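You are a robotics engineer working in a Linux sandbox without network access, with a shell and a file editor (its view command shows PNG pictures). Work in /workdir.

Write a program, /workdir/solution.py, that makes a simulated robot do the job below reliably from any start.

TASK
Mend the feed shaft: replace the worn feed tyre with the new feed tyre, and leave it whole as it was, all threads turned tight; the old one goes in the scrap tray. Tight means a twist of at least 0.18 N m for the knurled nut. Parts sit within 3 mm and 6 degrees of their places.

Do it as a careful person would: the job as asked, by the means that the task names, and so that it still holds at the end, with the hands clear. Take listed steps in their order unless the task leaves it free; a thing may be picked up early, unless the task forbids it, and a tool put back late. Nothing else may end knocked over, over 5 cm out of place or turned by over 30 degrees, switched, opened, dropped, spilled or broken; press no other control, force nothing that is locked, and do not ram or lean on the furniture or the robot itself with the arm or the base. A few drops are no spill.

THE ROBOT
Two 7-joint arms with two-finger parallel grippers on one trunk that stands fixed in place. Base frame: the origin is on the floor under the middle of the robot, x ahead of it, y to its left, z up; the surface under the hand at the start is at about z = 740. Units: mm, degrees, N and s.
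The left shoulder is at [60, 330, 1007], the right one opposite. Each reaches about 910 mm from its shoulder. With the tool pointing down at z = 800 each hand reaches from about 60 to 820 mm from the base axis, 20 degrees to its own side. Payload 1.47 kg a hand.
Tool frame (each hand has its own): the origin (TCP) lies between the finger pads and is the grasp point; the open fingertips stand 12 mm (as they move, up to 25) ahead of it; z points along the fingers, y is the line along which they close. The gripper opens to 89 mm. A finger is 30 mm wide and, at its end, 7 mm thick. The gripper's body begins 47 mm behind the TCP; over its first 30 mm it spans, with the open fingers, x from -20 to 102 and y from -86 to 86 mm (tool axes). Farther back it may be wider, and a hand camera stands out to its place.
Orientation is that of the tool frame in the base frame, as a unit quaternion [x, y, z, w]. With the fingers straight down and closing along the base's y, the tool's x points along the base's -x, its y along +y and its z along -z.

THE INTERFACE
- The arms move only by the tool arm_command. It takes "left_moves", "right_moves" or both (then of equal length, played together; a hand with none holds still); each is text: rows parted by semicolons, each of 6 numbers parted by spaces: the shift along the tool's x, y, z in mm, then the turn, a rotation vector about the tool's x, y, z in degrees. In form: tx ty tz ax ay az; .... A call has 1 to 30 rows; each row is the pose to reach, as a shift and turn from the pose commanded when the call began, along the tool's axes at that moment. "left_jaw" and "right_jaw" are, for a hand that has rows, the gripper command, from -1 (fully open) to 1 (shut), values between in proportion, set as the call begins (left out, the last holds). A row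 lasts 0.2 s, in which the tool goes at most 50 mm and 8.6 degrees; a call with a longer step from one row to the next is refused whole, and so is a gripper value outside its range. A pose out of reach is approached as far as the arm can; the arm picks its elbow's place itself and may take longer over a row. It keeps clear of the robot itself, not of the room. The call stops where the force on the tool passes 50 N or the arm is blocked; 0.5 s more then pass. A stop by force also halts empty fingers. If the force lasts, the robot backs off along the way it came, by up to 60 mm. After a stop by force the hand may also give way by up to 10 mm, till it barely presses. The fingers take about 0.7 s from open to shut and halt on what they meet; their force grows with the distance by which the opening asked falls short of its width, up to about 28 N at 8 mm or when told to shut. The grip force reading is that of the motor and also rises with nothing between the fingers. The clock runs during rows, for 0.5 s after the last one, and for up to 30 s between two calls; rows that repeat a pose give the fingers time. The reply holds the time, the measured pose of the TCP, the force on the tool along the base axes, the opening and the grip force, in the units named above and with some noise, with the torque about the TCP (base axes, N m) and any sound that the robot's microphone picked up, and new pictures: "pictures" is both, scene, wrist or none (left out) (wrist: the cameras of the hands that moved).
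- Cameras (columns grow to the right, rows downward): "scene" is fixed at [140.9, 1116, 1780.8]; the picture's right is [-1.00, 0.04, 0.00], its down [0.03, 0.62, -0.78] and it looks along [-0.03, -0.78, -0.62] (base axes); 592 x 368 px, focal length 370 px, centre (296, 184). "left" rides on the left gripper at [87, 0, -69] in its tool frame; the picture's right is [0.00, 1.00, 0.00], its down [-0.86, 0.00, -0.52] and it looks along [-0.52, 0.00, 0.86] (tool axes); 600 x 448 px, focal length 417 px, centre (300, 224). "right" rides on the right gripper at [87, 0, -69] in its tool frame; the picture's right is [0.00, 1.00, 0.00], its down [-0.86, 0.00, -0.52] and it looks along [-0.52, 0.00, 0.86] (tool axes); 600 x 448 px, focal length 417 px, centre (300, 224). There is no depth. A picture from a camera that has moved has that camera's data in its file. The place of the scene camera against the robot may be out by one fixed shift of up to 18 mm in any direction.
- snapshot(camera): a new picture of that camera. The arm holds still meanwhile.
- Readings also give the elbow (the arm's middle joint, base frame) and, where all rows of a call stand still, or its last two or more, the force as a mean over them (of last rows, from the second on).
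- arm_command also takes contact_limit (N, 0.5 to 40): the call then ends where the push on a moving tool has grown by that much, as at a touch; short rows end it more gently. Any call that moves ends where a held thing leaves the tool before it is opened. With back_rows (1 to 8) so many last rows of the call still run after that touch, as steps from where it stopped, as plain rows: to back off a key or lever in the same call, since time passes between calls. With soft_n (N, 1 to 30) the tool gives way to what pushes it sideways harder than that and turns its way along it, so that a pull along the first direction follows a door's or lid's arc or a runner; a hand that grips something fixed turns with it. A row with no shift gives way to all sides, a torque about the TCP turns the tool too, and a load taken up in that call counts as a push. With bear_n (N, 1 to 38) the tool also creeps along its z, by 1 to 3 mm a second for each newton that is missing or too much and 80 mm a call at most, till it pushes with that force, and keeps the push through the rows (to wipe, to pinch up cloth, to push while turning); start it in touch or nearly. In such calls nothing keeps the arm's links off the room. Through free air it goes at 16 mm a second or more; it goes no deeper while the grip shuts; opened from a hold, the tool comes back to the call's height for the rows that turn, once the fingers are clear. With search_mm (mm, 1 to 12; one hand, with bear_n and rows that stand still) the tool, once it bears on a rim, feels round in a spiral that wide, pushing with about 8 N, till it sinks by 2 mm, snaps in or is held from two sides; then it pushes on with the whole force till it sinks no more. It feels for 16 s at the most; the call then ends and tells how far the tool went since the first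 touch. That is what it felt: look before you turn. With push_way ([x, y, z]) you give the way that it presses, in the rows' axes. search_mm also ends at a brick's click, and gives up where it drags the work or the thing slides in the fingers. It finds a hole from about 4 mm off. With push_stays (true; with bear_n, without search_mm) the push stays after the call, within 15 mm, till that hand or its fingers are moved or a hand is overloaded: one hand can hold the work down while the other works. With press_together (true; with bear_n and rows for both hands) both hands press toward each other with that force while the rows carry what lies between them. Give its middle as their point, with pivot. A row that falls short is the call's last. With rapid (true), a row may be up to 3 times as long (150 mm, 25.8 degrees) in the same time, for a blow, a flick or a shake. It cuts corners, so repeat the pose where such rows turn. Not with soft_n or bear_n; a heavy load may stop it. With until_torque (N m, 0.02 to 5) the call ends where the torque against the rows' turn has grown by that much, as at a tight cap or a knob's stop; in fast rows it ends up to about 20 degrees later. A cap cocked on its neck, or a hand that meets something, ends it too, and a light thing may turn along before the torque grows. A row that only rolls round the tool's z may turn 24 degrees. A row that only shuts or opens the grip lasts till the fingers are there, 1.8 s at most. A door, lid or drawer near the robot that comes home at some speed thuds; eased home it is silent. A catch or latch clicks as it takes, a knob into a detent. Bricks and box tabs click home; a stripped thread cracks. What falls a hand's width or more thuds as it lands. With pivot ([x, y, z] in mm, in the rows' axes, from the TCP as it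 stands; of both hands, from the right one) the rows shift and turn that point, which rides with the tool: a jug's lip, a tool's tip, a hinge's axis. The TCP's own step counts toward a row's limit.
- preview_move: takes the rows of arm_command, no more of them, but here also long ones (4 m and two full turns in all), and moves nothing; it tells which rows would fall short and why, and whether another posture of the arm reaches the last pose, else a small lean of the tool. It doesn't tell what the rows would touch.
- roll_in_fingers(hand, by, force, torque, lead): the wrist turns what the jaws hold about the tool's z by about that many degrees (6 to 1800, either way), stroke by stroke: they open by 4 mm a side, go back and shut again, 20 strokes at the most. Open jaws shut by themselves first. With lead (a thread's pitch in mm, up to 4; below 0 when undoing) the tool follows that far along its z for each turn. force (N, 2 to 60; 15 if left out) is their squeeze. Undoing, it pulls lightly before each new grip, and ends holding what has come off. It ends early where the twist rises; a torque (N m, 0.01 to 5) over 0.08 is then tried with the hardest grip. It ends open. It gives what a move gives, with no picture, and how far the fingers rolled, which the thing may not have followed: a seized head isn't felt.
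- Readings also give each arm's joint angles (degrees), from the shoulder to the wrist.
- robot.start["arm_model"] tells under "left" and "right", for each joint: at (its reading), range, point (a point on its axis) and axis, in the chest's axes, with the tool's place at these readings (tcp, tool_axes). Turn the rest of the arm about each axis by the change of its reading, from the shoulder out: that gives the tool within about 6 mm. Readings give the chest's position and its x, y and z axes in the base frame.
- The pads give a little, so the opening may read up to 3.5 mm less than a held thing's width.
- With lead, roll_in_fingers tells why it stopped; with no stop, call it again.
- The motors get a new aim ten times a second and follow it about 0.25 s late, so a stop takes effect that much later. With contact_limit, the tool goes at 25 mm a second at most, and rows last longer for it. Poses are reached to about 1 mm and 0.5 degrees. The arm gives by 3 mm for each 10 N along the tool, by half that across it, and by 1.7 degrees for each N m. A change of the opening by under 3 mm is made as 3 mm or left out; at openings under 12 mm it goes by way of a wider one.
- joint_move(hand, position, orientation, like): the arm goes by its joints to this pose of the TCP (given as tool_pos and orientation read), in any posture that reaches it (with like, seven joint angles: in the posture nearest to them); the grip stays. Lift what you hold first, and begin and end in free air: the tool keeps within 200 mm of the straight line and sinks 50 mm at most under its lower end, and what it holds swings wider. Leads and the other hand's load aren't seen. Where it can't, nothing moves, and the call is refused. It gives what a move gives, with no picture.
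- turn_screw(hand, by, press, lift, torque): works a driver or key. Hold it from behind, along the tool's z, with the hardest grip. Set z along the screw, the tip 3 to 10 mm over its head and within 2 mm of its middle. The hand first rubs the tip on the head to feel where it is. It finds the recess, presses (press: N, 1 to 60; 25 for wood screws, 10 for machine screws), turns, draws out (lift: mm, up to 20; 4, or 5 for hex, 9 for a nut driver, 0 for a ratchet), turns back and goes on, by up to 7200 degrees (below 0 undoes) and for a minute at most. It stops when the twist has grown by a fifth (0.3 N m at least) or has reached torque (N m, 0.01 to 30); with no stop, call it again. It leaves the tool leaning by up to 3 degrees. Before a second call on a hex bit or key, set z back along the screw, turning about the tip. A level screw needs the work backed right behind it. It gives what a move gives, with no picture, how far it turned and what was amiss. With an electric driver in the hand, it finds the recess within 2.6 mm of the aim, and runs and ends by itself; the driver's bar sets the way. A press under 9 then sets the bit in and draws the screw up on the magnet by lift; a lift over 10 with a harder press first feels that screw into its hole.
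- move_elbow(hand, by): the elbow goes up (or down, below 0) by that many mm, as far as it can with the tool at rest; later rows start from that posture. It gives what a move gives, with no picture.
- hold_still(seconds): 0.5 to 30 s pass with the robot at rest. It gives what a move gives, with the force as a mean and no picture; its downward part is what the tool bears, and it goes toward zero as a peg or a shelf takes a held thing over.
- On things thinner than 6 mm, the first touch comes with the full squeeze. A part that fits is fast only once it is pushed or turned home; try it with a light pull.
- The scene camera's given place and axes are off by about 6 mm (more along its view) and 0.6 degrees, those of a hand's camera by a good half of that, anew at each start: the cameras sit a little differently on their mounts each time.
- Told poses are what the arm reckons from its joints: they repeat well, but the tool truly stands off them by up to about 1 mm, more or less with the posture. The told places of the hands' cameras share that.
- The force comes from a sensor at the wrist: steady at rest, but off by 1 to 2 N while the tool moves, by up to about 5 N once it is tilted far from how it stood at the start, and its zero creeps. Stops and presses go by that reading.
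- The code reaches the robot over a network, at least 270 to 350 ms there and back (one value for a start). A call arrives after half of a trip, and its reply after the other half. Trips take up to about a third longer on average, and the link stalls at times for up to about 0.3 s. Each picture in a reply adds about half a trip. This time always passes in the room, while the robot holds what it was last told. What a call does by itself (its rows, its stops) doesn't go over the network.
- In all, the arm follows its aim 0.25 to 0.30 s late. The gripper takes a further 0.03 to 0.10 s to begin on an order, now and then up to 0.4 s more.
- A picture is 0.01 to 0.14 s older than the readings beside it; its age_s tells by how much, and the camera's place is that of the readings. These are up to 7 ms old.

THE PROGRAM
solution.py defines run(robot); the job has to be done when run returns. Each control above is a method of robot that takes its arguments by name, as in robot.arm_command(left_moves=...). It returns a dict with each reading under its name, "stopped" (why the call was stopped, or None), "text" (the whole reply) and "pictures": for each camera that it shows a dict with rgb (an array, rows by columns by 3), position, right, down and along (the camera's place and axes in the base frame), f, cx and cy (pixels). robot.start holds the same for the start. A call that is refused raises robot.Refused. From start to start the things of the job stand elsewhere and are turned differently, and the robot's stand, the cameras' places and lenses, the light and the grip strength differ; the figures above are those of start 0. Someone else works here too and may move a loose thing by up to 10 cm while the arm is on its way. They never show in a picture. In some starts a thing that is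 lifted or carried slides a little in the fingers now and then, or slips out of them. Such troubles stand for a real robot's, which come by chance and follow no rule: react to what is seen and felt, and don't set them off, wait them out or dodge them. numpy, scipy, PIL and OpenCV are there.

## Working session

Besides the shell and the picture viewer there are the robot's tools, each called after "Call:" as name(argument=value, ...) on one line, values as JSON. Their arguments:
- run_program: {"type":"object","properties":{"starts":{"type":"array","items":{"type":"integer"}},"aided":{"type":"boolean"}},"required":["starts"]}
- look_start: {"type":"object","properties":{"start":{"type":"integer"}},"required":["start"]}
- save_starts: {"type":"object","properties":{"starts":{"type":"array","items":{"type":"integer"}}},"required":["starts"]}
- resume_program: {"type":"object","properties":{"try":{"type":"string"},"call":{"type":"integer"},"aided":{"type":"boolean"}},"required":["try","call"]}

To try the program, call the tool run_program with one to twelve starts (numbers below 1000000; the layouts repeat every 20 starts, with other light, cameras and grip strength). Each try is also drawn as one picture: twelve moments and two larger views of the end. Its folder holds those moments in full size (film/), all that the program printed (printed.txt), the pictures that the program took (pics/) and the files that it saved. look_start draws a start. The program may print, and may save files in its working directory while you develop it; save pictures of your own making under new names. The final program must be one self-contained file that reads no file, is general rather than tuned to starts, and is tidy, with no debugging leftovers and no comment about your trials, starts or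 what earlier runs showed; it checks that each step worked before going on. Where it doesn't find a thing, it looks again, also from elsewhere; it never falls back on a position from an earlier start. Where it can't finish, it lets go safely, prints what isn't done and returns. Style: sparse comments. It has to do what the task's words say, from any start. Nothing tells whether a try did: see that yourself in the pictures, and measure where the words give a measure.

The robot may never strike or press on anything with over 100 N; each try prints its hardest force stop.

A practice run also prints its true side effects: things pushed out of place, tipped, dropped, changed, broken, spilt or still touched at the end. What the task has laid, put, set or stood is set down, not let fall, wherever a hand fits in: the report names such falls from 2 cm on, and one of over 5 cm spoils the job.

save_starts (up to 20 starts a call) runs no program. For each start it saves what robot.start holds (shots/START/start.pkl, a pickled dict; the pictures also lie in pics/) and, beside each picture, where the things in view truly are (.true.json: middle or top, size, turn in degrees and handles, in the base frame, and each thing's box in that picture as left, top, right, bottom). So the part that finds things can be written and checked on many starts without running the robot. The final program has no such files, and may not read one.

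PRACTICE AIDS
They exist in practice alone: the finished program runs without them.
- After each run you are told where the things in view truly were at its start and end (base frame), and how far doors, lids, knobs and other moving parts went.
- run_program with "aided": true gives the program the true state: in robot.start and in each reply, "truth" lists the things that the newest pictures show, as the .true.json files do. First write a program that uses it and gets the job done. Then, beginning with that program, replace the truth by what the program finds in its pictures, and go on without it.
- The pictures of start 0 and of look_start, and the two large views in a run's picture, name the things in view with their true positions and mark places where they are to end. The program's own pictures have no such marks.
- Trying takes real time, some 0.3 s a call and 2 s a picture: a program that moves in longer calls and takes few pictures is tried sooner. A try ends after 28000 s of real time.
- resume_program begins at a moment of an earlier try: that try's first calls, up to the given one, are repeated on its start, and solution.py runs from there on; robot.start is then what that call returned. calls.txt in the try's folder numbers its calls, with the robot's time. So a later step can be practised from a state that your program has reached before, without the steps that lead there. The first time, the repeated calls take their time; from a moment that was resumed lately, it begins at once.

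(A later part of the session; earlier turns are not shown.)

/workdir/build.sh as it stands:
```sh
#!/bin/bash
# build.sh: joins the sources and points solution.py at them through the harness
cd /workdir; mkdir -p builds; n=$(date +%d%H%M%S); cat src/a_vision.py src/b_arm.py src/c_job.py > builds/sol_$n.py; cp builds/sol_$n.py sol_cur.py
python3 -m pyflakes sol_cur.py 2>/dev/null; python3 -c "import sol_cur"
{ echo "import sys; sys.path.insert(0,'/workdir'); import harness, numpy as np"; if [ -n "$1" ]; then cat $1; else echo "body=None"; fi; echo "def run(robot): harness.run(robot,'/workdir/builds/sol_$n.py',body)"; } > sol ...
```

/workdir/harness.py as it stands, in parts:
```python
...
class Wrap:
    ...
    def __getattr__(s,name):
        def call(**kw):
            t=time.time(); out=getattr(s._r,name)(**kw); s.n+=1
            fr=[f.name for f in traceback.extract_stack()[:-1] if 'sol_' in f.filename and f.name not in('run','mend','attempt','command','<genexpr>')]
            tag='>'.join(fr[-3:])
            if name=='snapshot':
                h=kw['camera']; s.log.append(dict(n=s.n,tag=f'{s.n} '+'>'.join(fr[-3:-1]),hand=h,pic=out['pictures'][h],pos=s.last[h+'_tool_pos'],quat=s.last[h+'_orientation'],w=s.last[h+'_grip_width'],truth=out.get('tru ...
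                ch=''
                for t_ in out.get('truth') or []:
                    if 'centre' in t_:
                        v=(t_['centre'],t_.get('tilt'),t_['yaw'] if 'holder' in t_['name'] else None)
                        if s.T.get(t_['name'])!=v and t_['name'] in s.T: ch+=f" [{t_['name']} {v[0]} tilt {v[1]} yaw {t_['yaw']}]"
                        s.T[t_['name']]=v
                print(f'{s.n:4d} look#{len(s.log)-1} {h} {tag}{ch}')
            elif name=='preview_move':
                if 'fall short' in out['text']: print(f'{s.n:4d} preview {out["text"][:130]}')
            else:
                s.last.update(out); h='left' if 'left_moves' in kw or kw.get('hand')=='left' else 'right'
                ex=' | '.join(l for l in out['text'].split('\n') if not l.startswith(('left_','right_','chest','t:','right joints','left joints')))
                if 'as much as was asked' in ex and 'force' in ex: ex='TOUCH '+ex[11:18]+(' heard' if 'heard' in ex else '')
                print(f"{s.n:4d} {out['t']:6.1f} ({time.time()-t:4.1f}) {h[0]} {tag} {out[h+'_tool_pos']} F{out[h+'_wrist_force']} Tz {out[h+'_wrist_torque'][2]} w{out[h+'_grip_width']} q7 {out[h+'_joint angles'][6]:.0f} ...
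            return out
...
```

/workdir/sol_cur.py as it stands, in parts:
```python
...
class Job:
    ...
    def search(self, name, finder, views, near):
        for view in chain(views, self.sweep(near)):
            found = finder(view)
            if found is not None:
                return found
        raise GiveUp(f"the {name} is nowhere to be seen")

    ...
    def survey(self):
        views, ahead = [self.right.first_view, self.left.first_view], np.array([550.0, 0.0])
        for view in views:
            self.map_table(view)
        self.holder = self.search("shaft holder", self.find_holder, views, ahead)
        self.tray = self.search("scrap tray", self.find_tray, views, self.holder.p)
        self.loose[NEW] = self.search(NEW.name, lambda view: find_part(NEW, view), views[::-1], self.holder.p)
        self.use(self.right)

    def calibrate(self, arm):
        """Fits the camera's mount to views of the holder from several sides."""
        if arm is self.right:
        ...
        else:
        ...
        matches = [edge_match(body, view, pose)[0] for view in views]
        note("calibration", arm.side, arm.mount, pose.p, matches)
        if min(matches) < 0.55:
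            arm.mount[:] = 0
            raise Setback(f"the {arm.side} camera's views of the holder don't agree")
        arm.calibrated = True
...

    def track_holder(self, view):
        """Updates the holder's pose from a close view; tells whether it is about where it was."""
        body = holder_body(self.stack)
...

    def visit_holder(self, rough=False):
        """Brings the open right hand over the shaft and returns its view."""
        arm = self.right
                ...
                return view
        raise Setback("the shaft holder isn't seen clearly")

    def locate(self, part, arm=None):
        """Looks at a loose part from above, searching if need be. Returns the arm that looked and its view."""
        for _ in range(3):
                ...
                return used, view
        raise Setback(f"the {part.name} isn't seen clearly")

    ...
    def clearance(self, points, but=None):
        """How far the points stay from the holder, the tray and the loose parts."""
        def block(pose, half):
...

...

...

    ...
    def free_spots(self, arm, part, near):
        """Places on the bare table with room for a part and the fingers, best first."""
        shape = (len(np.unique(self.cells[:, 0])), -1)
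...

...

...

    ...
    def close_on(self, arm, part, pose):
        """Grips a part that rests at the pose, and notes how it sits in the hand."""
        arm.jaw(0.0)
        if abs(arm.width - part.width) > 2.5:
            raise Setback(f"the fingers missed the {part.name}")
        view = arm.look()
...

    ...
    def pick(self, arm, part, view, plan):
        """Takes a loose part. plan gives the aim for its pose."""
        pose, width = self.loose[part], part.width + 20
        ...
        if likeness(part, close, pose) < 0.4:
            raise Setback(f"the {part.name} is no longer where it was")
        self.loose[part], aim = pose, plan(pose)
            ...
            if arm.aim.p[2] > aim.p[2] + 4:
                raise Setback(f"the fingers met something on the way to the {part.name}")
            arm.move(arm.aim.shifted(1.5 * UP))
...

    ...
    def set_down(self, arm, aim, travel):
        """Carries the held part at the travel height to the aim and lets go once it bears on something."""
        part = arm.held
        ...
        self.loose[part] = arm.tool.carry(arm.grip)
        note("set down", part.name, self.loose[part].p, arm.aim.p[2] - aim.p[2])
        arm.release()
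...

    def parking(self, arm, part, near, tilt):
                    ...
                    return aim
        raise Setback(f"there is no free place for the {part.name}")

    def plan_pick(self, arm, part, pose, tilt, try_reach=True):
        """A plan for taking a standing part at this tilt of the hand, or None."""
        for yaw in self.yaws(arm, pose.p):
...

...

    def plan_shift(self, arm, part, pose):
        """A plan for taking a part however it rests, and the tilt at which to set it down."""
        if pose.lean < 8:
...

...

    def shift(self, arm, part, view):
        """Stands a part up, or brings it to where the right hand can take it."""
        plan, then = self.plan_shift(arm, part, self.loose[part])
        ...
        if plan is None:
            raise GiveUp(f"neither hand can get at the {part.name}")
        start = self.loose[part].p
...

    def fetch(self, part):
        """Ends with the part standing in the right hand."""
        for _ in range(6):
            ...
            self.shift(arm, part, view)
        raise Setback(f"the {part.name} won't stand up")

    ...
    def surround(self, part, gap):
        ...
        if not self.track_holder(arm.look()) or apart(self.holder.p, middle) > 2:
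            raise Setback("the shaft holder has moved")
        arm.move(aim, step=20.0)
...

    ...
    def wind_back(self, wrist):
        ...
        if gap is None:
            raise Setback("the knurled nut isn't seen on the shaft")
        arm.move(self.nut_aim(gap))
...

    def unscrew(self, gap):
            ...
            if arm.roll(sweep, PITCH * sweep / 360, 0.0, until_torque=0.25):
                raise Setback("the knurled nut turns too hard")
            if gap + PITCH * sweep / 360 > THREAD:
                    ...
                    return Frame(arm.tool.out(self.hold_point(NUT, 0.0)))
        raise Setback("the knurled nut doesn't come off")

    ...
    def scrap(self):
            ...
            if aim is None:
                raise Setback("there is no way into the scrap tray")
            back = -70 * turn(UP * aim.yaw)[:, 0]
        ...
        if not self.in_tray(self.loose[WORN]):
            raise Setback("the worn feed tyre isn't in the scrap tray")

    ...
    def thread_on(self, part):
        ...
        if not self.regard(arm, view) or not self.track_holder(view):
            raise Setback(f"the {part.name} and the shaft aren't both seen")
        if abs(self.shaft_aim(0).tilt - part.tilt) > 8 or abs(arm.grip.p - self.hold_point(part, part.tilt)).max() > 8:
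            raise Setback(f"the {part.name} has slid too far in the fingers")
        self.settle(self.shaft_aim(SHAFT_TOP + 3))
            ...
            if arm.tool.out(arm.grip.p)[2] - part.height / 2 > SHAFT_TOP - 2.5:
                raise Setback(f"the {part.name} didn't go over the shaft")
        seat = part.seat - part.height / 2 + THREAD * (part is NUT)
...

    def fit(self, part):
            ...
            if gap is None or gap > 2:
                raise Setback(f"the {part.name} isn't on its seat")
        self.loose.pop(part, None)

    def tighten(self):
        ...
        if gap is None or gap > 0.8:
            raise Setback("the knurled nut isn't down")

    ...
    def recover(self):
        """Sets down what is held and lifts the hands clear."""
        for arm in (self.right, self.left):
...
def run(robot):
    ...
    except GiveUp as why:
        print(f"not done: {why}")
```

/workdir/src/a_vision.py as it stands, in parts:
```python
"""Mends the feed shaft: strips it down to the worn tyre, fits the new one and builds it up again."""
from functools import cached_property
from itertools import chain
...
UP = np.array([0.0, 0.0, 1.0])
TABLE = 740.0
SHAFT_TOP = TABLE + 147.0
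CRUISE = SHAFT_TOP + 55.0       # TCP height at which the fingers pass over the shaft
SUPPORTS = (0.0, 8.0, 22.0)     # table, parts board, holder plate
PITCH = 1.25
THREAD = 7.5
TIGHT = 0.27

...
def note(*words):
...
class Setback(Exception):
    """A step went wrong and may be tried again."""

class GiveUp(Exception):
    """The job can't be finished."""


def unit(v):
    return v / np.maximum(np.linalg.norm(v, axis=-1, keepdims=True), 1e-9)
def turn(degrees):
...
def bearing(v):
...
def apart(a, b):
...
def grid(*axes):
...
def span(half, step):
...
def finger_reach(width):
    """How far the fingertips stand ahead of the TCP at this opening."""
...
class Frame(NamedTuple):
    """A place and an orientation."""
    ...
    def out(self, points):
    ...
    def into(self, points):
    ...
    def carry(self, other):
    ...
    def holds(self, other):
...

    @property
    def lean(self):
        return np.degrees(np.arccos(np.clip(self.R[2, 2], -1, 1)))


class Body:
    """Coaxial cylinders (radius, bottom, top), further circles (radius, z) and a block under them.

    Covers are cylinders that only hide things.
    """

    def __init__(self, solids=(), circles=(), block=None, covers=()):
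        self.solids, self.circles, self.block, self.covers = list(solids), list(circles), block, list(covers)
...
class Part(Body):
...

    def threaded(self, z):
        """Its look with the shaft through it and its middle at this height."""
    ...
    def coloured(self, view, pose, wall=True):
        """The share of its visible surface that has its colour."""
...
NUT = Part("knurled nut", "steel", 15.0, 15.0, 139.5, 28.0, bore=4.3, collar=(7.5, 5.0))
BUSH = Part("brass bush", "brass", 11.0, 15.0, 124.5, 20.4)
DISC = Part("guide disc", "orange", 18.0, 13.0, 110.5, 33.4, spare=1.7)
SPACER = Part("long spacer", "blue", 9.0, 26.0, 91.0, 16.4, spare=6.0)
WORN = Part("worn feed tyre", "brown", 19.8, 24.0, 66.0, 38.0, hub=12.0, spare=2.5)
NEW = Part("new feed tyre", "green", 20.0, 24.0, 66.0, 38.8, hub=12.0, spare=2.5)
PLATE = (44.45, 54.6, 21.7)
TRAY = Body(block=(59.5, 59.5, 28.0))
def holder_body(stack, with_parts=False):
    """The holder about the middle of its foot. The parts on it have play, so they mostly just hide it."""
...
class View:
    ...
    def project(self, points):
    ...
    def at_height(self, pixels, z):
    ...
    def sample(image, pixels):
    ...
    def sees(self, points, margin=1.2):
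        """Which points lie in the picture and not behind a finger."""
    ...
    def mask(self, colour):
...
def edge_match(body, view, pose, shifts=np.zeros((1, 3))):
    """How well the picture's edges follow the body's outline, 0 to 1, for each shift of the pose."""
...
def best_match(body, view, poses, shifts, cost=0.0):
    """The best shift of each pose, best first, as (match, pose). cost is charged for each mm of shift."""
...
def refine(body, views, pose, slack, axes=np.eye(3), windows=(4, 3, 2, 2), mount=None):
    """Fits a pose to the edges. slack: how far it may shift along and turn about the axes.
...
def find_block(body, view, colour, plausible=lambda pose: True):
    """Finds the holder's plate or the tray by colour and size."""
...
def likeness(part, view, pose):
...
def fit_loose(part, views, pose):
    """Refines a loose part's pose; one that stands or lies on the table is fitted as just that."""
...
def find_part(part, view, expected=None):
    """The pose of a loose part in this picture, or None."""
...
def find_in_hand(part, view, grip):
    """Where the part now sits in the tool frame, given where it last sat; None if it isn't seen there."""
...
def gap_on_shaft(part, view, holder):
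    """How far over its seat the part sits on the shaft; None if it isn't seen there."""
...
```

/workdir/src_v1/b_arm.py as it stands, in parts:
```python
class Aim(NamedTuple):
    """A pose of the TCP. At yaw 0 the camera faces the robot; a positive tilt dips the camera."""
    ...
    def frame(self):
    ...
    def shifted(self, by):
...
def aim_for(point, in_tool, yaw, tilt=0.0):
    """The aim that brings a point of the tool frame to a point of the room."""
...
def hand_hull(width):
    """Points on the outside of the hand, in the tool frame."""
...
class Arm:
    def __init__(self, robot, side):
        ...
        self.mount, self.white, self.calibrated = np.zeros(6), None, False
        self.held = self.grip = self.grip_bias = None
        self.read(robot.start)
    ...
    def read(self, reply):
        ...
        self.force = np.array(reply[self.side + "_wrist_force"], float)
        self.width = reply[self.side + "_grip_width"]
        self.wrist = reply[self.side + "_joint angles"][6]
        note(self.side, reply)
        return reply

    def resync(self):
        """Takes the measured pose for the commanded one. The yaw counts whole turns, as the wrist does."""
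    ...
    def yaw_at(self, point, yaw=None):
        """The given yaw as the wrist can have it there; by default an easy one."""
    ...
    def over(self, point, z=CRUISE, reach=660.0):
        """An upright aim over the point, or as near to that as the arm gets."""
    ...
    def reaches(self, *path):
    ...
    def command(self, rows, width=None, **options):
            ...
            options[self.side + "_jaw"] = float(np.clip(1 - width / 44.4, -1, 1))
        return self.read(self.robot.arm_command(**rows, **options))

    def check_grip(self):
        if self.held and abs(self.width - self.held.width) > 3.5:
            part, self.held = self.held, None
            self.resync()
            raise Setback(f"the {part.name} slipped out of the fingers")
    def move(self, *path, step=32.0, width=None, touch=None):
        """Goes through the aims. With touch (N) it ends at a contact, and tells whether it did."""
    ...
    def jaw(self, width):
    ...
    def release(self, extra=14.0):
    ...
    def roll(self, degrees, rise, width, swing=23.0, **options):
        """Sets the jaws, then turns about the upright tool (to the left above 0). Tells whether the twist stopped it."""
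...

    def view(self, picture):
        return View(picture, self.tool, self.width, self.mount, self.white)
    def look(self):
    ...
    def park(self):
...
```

View /workdir/v/a.png

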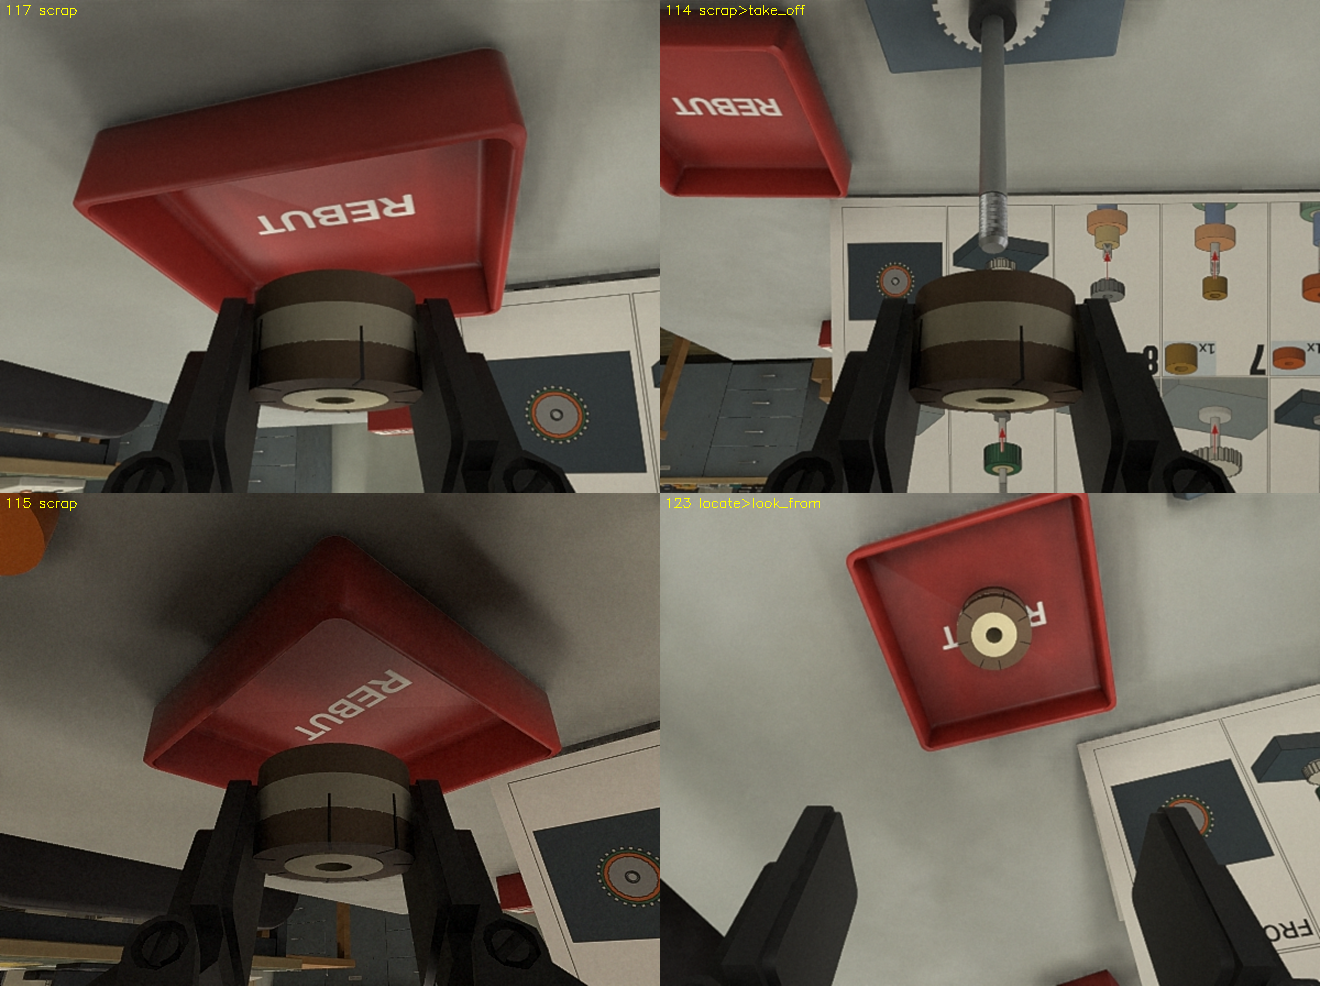

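```bash
cd /workdir && python3 - <<'E'
p='src/b_arm.py'; s=open(p).read()
s=s.replace('''        self.width = reply[self.side + "_grip_width"]
''','''        self.twist = reply[self.side + "_wrist_torque"][2]
        self.width = reply[self.side + "_grip_width"]
''')
s=s.replace('''        note(self.side, reply)
''','')
s=s.replace('''        return self.read(self.robot.arm_command(**rows, **options))
''','''        try:
            return self.read(self.robot.arm_command(**rows, **options))
        except self.robot.Refused as why:
            self.resync()
            raise Setback(f"a move was refused: {why}") from why
''')
s=s.replace('''    def view(self, picture):''','''    def press(self, shifts, **options):
        """Bears down lightly while going through sideways shifts."""
        rows = [np.r_[shift @ self.commanded.R, 0, 0, 0] for shift in shifts]
        self.command(self.rows(rows), push_way=list(-self.commanded.R[2]), **options)
        self.check_grip()
        self.aim = self.aim._replace(p=self.tool.p)
        self.commanded = self.aim.frame

    def underside(self):
        return self.tool.out(self.grip.p)[2] - self.held.height / 2

    def view(self, picture):''')
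open(p,'w').write(s)
E
cat > src/c_job.py <<'E'


class Job:
    def __init__(self, robot):
        self.right, self.left = Arm(robot, "right"), Arm(robot, "left")
        self.stack = [WORN, SPACER, DISC, BUSH, NUT]
        self.loose = {}         # poses of the parts that are known to rest off the shaft
        self.seated = {}        # by seat, the gap that the camera read before the part was touched
        self.holder = self.tray = None
        self.tries = 0
        self.cells = grid(np.arange(200.0, 900, 5), np.arange(-600.0, 600, 5), [TABLE])
        self.bare = np.zeros(len(self.cells), bool)

    # ---- finding things

    def use(self, arm):
        (self.left if arm is self.right else self.right).park()
        if self.holder is not None and not arm.calibrated:
            self.calibrate(arm)
        return arm

    def look_from(self, arm, aim, width):
        path = [arm.aim.at_height(CRUISE)] * bool(arm.aim.p[2] < CRUISE - 5)
        arm.move(*path, aim, step=45.0, width=width)
        return arm.look()

    def sweep(self, near):
        """Views of the whole table from high up, nearest first, and from other places at each try."""
        aside = 40 * min(self.tries, 1) * turn(UP * 137 * self.tries)[:2, 0]
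        spots = [np.array([x, y]) for x in (300.0, 470.0) for y in (-420.0, -220.0, -20.0, 180.0, 400.0)]
        spots.sort(key=lambda spot: (spot[1] > 300) != (near[1] > 300) or apart(spot + [120, 0], near) / 1e4)
        for spot in spots:
            arm = self.use(self.left if spot[1] > 300 else self.right)
            aim = arm.over(spot + aside, TABLE + 290)
            yield self.look_from(arm, aim._replace(yaw=arm.sign * max(0.0, arm.sign * aim.yaw - 10)), OPEN)

    def search(self, name, finder, views, near):
        for view in chain(views, self.sweep(near)):
            found = finder(view)
            if found is not None:
                return found
        raise Setback(f"the {name} is nowhere to be seen")

    def map_table(self, view):
        seen = view.sees(self.cells, 6.0)
        if seen.any():
            self.bare[seen] |= view.sample(view.mask("table"), view.project(self.cells[seen])[:, None])[:, 0] > 0.9

    def find_holder(self, view):
        def plausible(pose):
            if self.holder is not None:
                return apart(pose.p, self.holder.p) < 130
            return DISC.coloured(view, Frame(np.array([*pose.p[:2], DISC.seat]))) > 0.25

        return find_block(holder_body(self.stack, True), view, "slate", plausible)

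    def find_tray(self, views, near):
        self.tray = self.search("scrap tray", lambda view: find_block(TRAY, view, "red"), views, near)

    def survey(self):
        views = [self.right.first_view, self.left.first_view]
        for view in views:
            self.map_table(view)
        self.holder = self.search("shaft holder", self.find_holder, views, self.right.aim.p)
        self.find_tray(views, self.holder.p)
        self.loose[NEW] = self.search(NEW.name, lambda view: find_part(NEW, view), views[::-1], self.holder.p)
        self.use(self.right)

    def calibrate(self, arm):
        """Fits the camera's mount to views of the holder from several sides."""
        if arm is self.right:
            view = self.look_from(arm, arm.over(self.holder.p, CRUISE + 40), OPEN)
            self.holder, before = self.find_holder(view), self.holder
            if self.holder is None or apart(before.p, self.holder.p) > 25:
                raise Setback("the shaft holder isn't where it seemed to be")
            top = arm.over(self.holder.p, reach=720.0)
            aims = [top._replace(yaw=top.yaw - 130), top._replace(yaw=top.yaw - 65).shifted(40 * UP),
                    aim_for(top.at_height(SHAFT_TOP + 5).p, [0, 0, 60], top.yaw, 30), top]
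        else:
            way = unit(self.holder.p[:2] - arm.shoulder)
            top = arm.over(self.holder.p[:2] - 50 * way, reach=600.0)
            aims = [top._replace(yaw=top.yaw - 20), arm.over(top.p[:2] - 70 * way, CRUISE + 70)]
        views = [self.look_from(arm, aim, OPEN) for aim in aims]
        body, mount = holder_body(self.stack, True), np.zeros(6)
        slack = (6, 6, 0.7, 0, 0, 3) if arm is self.right else (0.5, 0.5, 0.5, 0, 0, 0.5)
        pose = refine(body, views, self.holder, slack, windows=(14, 12, 10, 8, 6, 5, 4, 3, 2, 2, 2), mount=mount)
        note("calibration", arm.side, mount, pose.p, [edge_match(body, view, pose)[0] for view in views])
        if min(edge_match(body, view, pose)[0] for view in views) < 0.5:
            raise Setback(f"the {arm.side} camera's views of the holder don't agree")
        arm.mount, arm.calibrated = mount, True
        if arm is self.right:
            self.holder = pose
        for view in views:
            self.map_table(view)

    def track_holder(self, view):
        """Updates the holder's pose from a close view; tells whether it is about where it was."""
        body = holder_body(self.stack)
        poses = [Frame(self.holder.p, turn(UP * a) @ self.holder.R) for a in span(9, 3)]
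        pose = best_match(body, view, poses, grid(span(6, 1), span(6, 1), [0]))[0][1]
        pose = refine(body, [view], pose, (3, 3, 0, 0, 0, 3), windows=(3, 2, 2))
        matches = [edge_match(shape, view, pose)[0] for shape in (body, Body(block=PLATE, covers=body.covers))]
        note("holder", pose.p, bearing(pose.R[:, 0]), matches)
        if max(matches) > 0.55:
            self.holder = pose
        return max(matches) > 0.55

    def visit_holder(self, swing=0.0):
        """Brings the open right hand over the shaft and returns its view."""
        for _ in range(3):
            arm = self.use(self.right)
            aim = arm.over(self.holder.p, reach=720.0)
            view = self.look_from(arm, aim._replace(yaw=aim.yaw - swing), 60.0)
            if self.track_holder(view):
                return view
            found = self.search("shaft holder", self.find_holder, [view], self.holder.p)
            self.holder = Frame(np.array([*found.p[:2], self.holder.p[2]]), found.R)
            swing += 35.0
        raise Setback("the shaft holder isn't seen clearly")

    def gap(self, part):
        """Looks how far over its seat the part sits on the shaft; None if it isn't on it."""
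        self.stack = [other for other in self.stack if other is not part]
        for swing in (0.0, 60.0):
            self.stack.append(part)
            gap = gap_on_shaft(part, self.visit_holder(swing), self.holder)
            if gap is not None:
                return gap - self.seated.setdefault(part.seat, np.clip(gap, -2, 2))
            self.stack.pop()
        return None

    def locate(self, part, arm=None):
        """Looks at a loose part from above, searching if need be. Returns the arm that looked and its view."""
        for _ in range(3):
            expected = self.loose.pop(part, None)
            near = expected.p if expected else self.holder.p - [60, 60, 0]
            used = self.use(arm or (self.right if apart(near, self.right.shoulder) < 790 else self.left))
            view = self.look_from(used, used.over(near), 70.0)
            pose = find_part(part, view, expected)
            self.loose[part] = pose or self.search(part.name, lambda view: find_part(part, view), [], near)
            if pose and apart(pose.p, near) < 40:
                note("located", part.name, pose.p, pose.lean, likeness(part, view, pose))
                return used, view
        raise Setback(f"the {part.name} isn't seen clearly")

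    # ---- room to move

    def clearance(self, points, but):
        """How far the points stay from the holder, the tray and the loose parts."""
        def block(pose, half):
            return (abs(pose.into(points)[:, :2]) - half[:2]).max(1)

        def post(pose, radius):
            return np.linalg.norm((points - pose.p)[:, :2], axis=1) - radius

        things = [(block(self.holder, PLATE), TABLE + PLATE[2]), (post(self.holder, 23), SHAFT_TOP),
                  (abs(block(self.tray, TRAY.block) + 3.5) - 3.5, TABLE + TRAY.block[2])]
        for part, pose in self.loose.items():
            if part is not but:
                radius = np.hypot(part.radius, part.height / 2 * (pose.lean > 10))
                things.append((post(pose, radius), pose.p[2] + part.depth(pose.R)))
        return min(np.maximum(side, points[:, 2] - top).min() for side, top in things)

    def fits(self, aim, part):
        return self.clearance(aim.frame.out(hand_hull(part.width + 20)), part) > 4

    def feasible(self, arm, aim, part):
        return self.fits(aim, part) and arm.reaches(aim.at_height(CRUISE), aim)

    def from_cells(self, point):
        return np.linalg.norm(self.cells[:, :2] - point[:2], axis=1)

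    def free_spots(self, arm, near):
        """Places on the bare table with room for a part and the fingers, best first."""
        bare = self.bare.reshape(len(np.unique(self.cells[:, 0])), -1).astype(np.uint8)
        bare = cv2.morphologyEx(bare, cv2.MORPH_CLOSE, np.ones((2, 2), np.uint8))
        room = 5 * cv2.distanceTransform(np.pad(bare, 1), cv2.DIST_L2, 5)[1:-1, 1:-1].ravel()
        good = (room > 35) & (self.from_cells(self.holder.p) > 115) & (self.from_cells(self.tray.p) > 120)
        good &= self.cells[:, 0] < self.holder.p[0] + 30
        for reacher in (arm, self.right):
            good &= abs(self.from_cells(reacher.shoulder) - 480) < 170
        for pose in self.loose.values():
            good &= self.from_cells(pose.p) > 75
        cost = self.from_cells(near) - 2 * np.minimum(room, 70)
        for _ in range(12):
            if not good.any():
                break
            spot = self.cells[good][cost[good].argmin()]
            good &= self.from_cells(spot) > 35
            yield spot

    def yaws(self, arm, point):
        """Yaws for working at a point, easiest first; after repeated setbacks others come first."""
        offsets = np.roll([0, -15, 20, 40, 60, 80, 105, 130, 160, 190, 220, 250], -3 * (self.tries // 2))
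        return arm.yaw_at(point) + arm.sign * offsets

    # ---- holding parts

    def close_on(self, arm, part, pose):
        """Grips a part that rests at the pose, and notes how it sits in the hand."""
        arm.jaw(0.0)
        if abs(arm.width - part.width) > 2.5:
            raise Setback(f"the fingers missed the {part.name}")
        view, on_shaft = arm.look(), part in self.stack
        body = part.threaded(pose.p[2]) if on_shaft else part
        slack = (0.2 if arm.aim.tilt else 1.5, 1.5, 0, 0, 0, 0)
        grip = arm.tool.holds(refine(body, [view], pose, slack, turn(UP * arm.aim.yaw), (5, 3, 2, 2)))
        seen = grip if on_shaft else find_in_hand(part, view, grip)
        if seen is None:
            raise Setback(f"the {part.name} isn't seen in the fingers")
        # The table tells the part's range better than its size does, so later looks are corrected by as much.
        arm.held, arm.seen = part, seen
        arm.correction = seen.holds(grip) if np.linalg.norm(seen.p - grip.p) < 2.5 else Frame(np.zeros(3))
        self.loose.pop(part, None)

    def pick(self, arm, part, view, plan):
        """Takes a loose part. plan gives the aim for its pose."""
        pose = self.loose[part]
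        aim = plan(pose)
        arm.move(aim.at_height(CRUISE), aim.shifted((2 * part.depth(pose.R) + 26) * UP), width=part.width + 20)
        close = arm.look()
        pose = fit_loose(part, [view, close], pose)
        note("close", part.name, pose.p, pose.lean, likeness(part, close, pose), likeness(part, view, pose))
        if likeness(part, close, pose) < 0.4:
            raise Setback(f"the {part.name} is no longer where it was")
        self.loose[part], aim = pose, plan(pose)
        arm.move(aim.at_height(arm.aim.p[2] - 12))
        if arm.move(aim, step=5.0, touch=4.0):
            if arm.aim.p[2] > aim.p[2] + 4:
                raise Setback(f"the fingers met something on the way to the {part.name}")
            arm.move(arm.aim.shifted(1.5 * UP))
        self.close_on(arm, part, pose)

    def set_down(self, arm, aim, travel):
        """Carries the held part at the travel height to the aim and lets go once it bears on something."""
        part = arm.held
        arm.move(arm.aim.at_height(max(arm.aim.p[2], travel)), aim.at_height(travel), aim.shifted(34 * UP))
        if not arm.move(aim.shifted(-14 * UP), step=3.5, touch=3.0) or arm.aim.p[2] > aim.p[2] + 12:
            self.bare &= self.from_cells(arm.tool.out(arm.grip.p)) > 30
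            raise Setback(f"the {part.name} can't be set down there")
        self.loose[part] = arm.tool.carry(arm.grip)
        note("set down", part.name, self.loose[part].p, arm.aim.p[2] - aim.p[2])
        arm.release()
        arm.move(arm.aim.shifted(30 * UP), arm.aim.at_height(CRUISE))

    def resting_aim(self, arm, spot, tilt):
        """An aim at which the held part or the fingers touch down at the spot, or None."""
        tips = grid([-15, 15], [0], [finger_reach(arm.width)]) - arm.grip.p
        for yaw in self.yaws(arm, spot):
            R = Aim(spot, yaw, tilt).R
            depth = max(arm.held.depth(R @ arm.grip.R), -(tips @ R.T)[:, 2].min())
            aim = aim_for(spot + depth * UP, arm.grip.p, yaw, tilt)
            if self.feasible(arm, aim, arm.held):
                return aim
        return None

    def put_aside(self, arm, near, tilt):
        """Sets the held part down on a free place of the table."""
        part = arm.held
        for spot in self.free_spots(arm, near):
            easy = aim_for(spot + part.height / 2 * UP, part.hold(part.tilt), self.right.yaw_at(spot), part.tilt)
            aim = self.fits(easy, part) and self.resting_aim(arm, spot, tilt)
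            if aim:
                passes_shaft = min(apart(p, self.holder.p) for p in np.linspace(arm.aim.p, aim.p, 20)) < 160
                return self.set_down(arm, aim, OVER_SHAFT if passes_shaft else TABLE + 95)
        raise Setback(f"there is no free place for the {part.name}")

    def plan_pick(self, arm, part, tilt):
        """A plan for taking a standing part at this tilt of the hand, or None."""
        for yaw in self.yaws(arm, self.loose[part].p):
            def plan(pose, yaw=yaw):
                return aim_for(pose.p, part.hold(tilt), yaw, tilt)

            if self.feasible(arm, plan(self.loose[part]), part):
                return plan
        return None

    def plan_shift(self, arm, part):
        """A plan for taking a part however it rests, and the tilt at which to set it down."""
        pose = self.loose[part]
        if pose.lean < 8:
            return self.plan_pick(arm, part, 0.0), 0.0
        lean, heading = pose.lean, bearing(-pose.R[:, 2])
        first, swing = min(lean, 30.0), min(lean, 75.0)
        options = [(heading, first, first - swing), (heading + 180, first - swing, first)]
        if lean > 170:
            options = [(yaw, 30.0, -45.0) for yaw in self.yaws(arm, pose.p)]
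        elif lean > 80 and not part.collar:
            options += [(yaw + 180, a, b) for yaw, a, b in options]
        options += [(heading, 0.0, 0.0), (heading + 180, 0.0, 0.0)]
        for yaw, tilt, then in options:
            def plan(pose, yaw=arm.yaw_at(pose.p, yaw), tilt=tilt):
                # The fingers' lowest corner ends just over the support, as deep round the part as it gets.
                aim = Aim(pose.p, yaw, tilt)
                corner = np.array([15.0 * np.sign(tilt), 0.0, finger_reach(part.width)])
                room = min(part.depth(pose.R), part.radius if lean > 45 else part.height / 2) - 2.0
                ahead = turn(UP * yaw)[:, 0] * (9.0 if lean > 45 else 15.0) * np.sign(tilt)
                return aim.shifted(-room * UP - ahead - aim.R @ corner)

            if self.feasible(arm, plan(pose), part):
                return plan, then
        return None, 0.0

    def shift(self, arm, part, view):
        """Stands a part up, or brings it to where the right hand can take it."""
        plan, then = self.plan_shift(arm, part)
        if plan is None:
            arm, view = self.locate(part, self.left if arm is self.right else self.right)
            plan, then = self.plan_shift(arm, part)
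        if plan is None:
            raise Setback(f"neither hand can get at the {part.name}")
        self.pick(arm, part, view, plan)
        self.put_aside(arm, arm.aim.p, then)

    def fetch(self, part):
        """Ends with the part standing in the right hand."""
        for _ in range(6):
            arm, view = self.locate(part)
            plan = arm is self.right and self.loose[part].lean < 8 and self.plan_pick(arm, part, part.tilt)
            if plan:
                return self.pick(arm, part, view, plan)
            self.shift(arm, part, view)
        raise Setback(f"the {part.name} won't stand up")

    # ---- on the shaft

    def on_axis(self, z):
        return np.array([*self.holder.p[:2], z])

    def surround(self, part, gap):
        """Lowers the open fingers round the top part and returns its pose."""
        arm, z = self.right, part.seat + gap * (gap > 1.5)

        def aim():
            return aim_for(self.on_axis(z), part.hold(part.tilt), arm.yaw_at(self.holder.p), part.tilt)

        arm.move(aim().shifted(max(SHAFT_TOP - z + part.height / 2 + 10, 30) * UP), width=part.width + 16)
        if not self.track_holder(arm.look()):
            raise Setback("the shaft holder has moved")
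        arm.move(aim().at_height(arm.aim.p[2] - 5), aim(), step=20.0)
        return Frame(self.on_axis(z))

    def wind(self, wrist):
        """Turns the open hand to about this wrist angle and centres it on the nut. Returns the nut's gap."""
        arm = self.right
        arm.roll(arm.wrist - wrist, 0.0, NUT.width + 12)
        view = arm.look()
        gap = gap_on_shaft(NUT, view, self.holder) if self.track_holder(view) else None
        if gap is None:
            raise Setback("the knurled nut isn't seen on the shaft")
        arm.move(aim_for(self.on_axis(NUT.seat + gap), NUT.hold(0.0), arm.aim.yaw))
        return gap

    def unscrew(self):
        """Turns the nut until a light pull lifts it, and returns its pose."""
        arm = self.right
        for _ in range(12):
            gap = self.wind(155.0)
            if gap < 2:
                arm.roll(30.0, 0.1, 0.0, swing=6.0)
            sweep = arm.wrist + 155.0
            if arm.roll(sweep, PITCH * sweep / 360, 0.0, until_torque=0.25):
                raise Setback("the knurled nut turns too hard")
            if gap + PITCH * sweep / 360 > THREAD - 1:
                rest = min(arm.force[2], 0.0)
                arm.move(arm.aim.shifted(2.2 * UP))
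                if arm.force[2] > rest - 2.0:
                    return Frame(arm.tool.out(NUT.hold(0.0)))
        raise Setback("the knurled nut doesn't come off")

    def take_off(self, part, gap):
        arm, pose = self.right, self.surround(part, gap)
        self.close_on(arm, part, self.unscrew() if part is NUT else pose)
        self.stack.remove(part)
        arm.move(arm.aim.shifted((SHAFT_TOP + 14 - arm.underside()) * UP), step=10.0)
        arm.regard(arm.look())

    def shaft_aim(self, z):
        """The aim that holds the part upright on the shaft's axis with its underside at z."""
        arm = self.right
        axis = arm.grip.R[:, 2] * -np.sign(arm.grip.R[2, 2])
        tilt = np.degrees(np.arctan2(-axis[0], -axis[2]))
        return aim_for(self.on_axis(z + arm.held.height / 2), arm.grip.p, arm.yaw_at(self.holder.p), tilt)

    def thread_on(self, part):
        """Puts the held part over the shaft's tip."""
        arm = self.right
        hover = self.shaft_aim(SHAFT_TOP + (14 if part.tilt else 30))
        arm.move(arm.aim.at_height(hover.p[2]), hover)
        view = arm.look()
        if not arm.regard(view) or not self.track_holder(view):
            raise Setback(f"the {part.name} and the shaft aren't both seen")
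        aim = self.shaft_aim(SHAFT_TOP + 3)
        if abs(aim.tilt - part.tilt) > 8 or abs(arm.grip.p - part.hold(part.tilt)).max() > 8:
            raise Setback(f"the {part.name} has slid too far in the fingers")
        for _ in range(4):
            arm.move(aim, step=15.0)
            if apart(arm.tool.p, aim.p) < 0.35:
                break
        if arm.move(self.shaft_aim(SHAFT_TOP - 5), step=1.6, touch=3.0):
            note("RIM", arm.tool.out(arm.grip.p) - self.holder.p)
            arm.press(np.zeros((2, 3)), bear_n=5, search_mm=3)
            if arm.underside() > SHAFT_TOP - 2.5:
                raise Setback(f"the {part.name} didn't go over the shaft")
            self.holder = Frame(np.r_[arm.tool.out(arm.grip.p)[:2], self.holder.p[2]], self.holder.R)

    def slide_down(self, part):
        """Lowers the held part to its seat. A small circle frees it where it catches below the thread."""
        arm = self.right
        seat = part.seat - part.height / 2 + THREAD * (part is NUT)
        for radius in (0.7, 0.9, 1.1, 0.0):
            arm.move(self.shaft_aim(seat - 5), step=2.0 if part is NUT else 5.0, touch=4.0)
            note("lowered", part.name, arm.underside() - seat)
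            if arm.underside() < seat + 3 or not radius:
                break
            circle = [min(0.3 + 0.1 * k, radius) * turn(UP * 45 * k)[:, 0] for k in range(11)]
            arm.press(circle + [np.zeros(3)], bear_n=2)
        self.stack = [other for other in self.stack if other is not part] + [part]
        arm.release()

    def run_down(self):
        """Turns the nut until it binds, and tells whether it is down then."""
        arm = self.right
        for _ in range(12):
            gap = self.wind(-155.0)
            sweep = 155.0 - arm.wrist
            if arm.roll(-sweep, -PITCH * sweep / 360 - 0.3, 0.0, swing=12.0 if gap < 3 else 23.0, until_torque=0.1):
                return gap < 4
        return False

    def tighten(self):
        """Turns the nut on slowly until the wrist reads the twist."""
        arm = self.right
        arm.jaw(NUT.width + 12)
        self.wind(-90.0)
        rest = arm.twist
        for _ in range(4):
            arm.roll(-30.0, -0.1, 0.0, swing=2.0, until_torque=max(TIGHT + 0.02 - (rest - arm.twist), 0.02))
            note("twist", rest - arm.twist)
            if rest - arm.twist > TIGHT:
                return arm.jaw(NUT.width + 12)
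        raise Setback("the knurled nut doesn't get tight")

    # ---- the steps

    def strip(self, part):
        gap = self.gap(part)
        if gap is None:
            self.locate(part)
        else:
            self.take_off(part, gap)
            self.put_aside(self.right, self.holder.p - [60, 90, 0], 0.0)

    def is_scrapped(self):
        view = self.locate(WORN)[1]
        self.find_tray([view], self.tray.p)
        pose = self.loose[WORN]
        return abs(self.tray.into(pose.p)[:2]).max() < 45 and pose.p[2] < TABLE + 30

    def scrap(self):
        arm = self.right
        gap = None if WORN in self.loose else self.gap(WORN)
        if gap is not None:
            self.take_off(WORN, gap)
        elif self.is_scrapped():
            return
        else:
            self.fetch(WORN)
        aim = self.resting_aim(arm, self.tray.p + 4 * UP, arm.aim.tilt)
        if aim is None:
            raise Setback("there is no way into the scrap tray")
        self.set_down(arm, aim, OVER_SHAFT)
        if not self.is_scrapped():
            raise Setback("the worn feed tyre isn't in the scrap tray")

    def fit(self, part):
        gap = None if part in self.loose else self.gap(part)
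        limit = 1.8 + THREAD * (part is NUT)
        if gap is None:
            self.fetch(part)
            self.thread_on(part)
        elif gap > limit:
            self.close_on(self.right, part, self.surround(part, gap))
        else:
            return gap
        self.slide_down(part)
        gap = self.gap(part)
        if gap is None or gap > limit:
            raise Setback(f"the {part.name} isn't on its seat")
        return gap

    def screw_on(self):
        self.surround(NUT, self.fit(NUT))
        if not self.run_down():
            self.right.jaw(NUT.width + 12)
            self.strip(NUT)
            raise Setback("the knurled nut didn't run down its thread")
        self.tighten()
        gap = self.gap(NUT)
        if gap is None or gap > 1.8:
            raise Setback("the knurled nut isn't down")

    def steps(self):
        yield "find the shaft, the tray and the new tyre", self.survey
        for part in (NUT, BUSH, DISC, SPACER):
            yield f"take off the {part.name}", partial(self.strip, part)
        yield "put the worn feed tyre in the scrap tray", self.scrap
        for part in (NEW, SPACER, DISC, BUSH):
            yield f"fit the {part.name}", partial(self.fit, part)
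        yield "screw the knurled nut on tight", self.screw_on

    def recover(self):
        """Sets down what is held and lifts the hands clear."""
        for arm in (self.right, self.left):
            if arm.held:
                middle = arm.tool.out(arm.grip.p)
                if apart(middle, self.holder.p) < 5 and arm.underside() < SHAFT_TOP - 3:
                    arm.release()
                else:
                    self.put_aside(arm, middle, arm.aim.tilt)
            if arm.aim.p[2] < CRUISE - 5:
                arm.jaw(min(arm.width + 14, OPEN))
                arm.move(arm.aim.at_height(CRUISE), step=20.0)

    def attempt(self, step):
        for self.tries in range(8):
            try:
                if self.tries:
                    self.recover()
                step()
                return True
            except Setback as why:
                print(f"setback: {why}")
        return False

    def withdraw(self):
        self.recover()
        self.right.park()
        self.left.park()


def run(robot):
    job = Job(robot)
    steps = list(job.steps())
    while steps and job.attempt(steps[0][1]):
        steps.pop(0)
    if not job.attempt(job.withdraw):
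        steps.append(("clear the hands", None))
    print("not done: " + "; ".join(name for name, _ in steps) if steps else "the feed shaft is mended")
E
python3 - <<'E'
p='/workdir/src/a_vision.py'; s=open(p).read()
s=s.replace('from functools import cached_property','from functools import cached_property, partial')
s=s.replace('''CRUISE = SHAFT_TOP + 55.0       # TCP height at which the fingers pass over the shaft
''','''CRUISE = SHAFT_TOP + 55.0       # TCP height for looking and for moving about
OVER_SHAFT = SHAFT_TOP + 46.0   # TCP height at which a held part passes over the shaft
OPEN = 88.8
''')
s=s.replace('TIGHT = 0.27','TIGHT = 0.25')
s=s.replace('''class GiveUp(Exception):
    """The job can't be finished."""


''','')
s=s.replace('''    def threaded(self, z):''','''    def hold(self, tilt):
        """Where its middle goes in the tool frame when it is taken standing."""
        lowest = np.array([15.0 if tilt else 0.0, 0.0, finger_reach(self.width)])
        up = Aim(UP, 0.0, tilt).R[2]
        return lowest + up * (self.height / 2 - self.spare) + np.cross([0, 1, 0], up) * 7.8 * bool(tilt)

    def threaded(self, z):''')
open(p,'w').write(s)
p='/workdir/src/b_arm.py'; s=open(p).read()
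s=s.replace('self.held = self.grip = self.grip_bias = None','self.held = self.seen = self.correction = None')
s=s.replace('''    def underside(self):''','''    @property
    def grip(self):
        """The held part's pose in the tool frame."""
        return self.seen.carry(self.correction)

    def regard(self, view):
        """Follows a slide of the held part; tells whether it is seen."""
        seen = find_in_hand(self.held, view, self.seen)
        self.seen = seen or self.seen
        return seen is not None

    def underside(self):''')
open(p,'w').write(s)
E
sed -i "s/'run','mend','attempt','command','<genexpr>'/'run','attempt','command','<genexpr>','<lambda>'/" harness.py; ./build.sh
```

```text
(no output)
```

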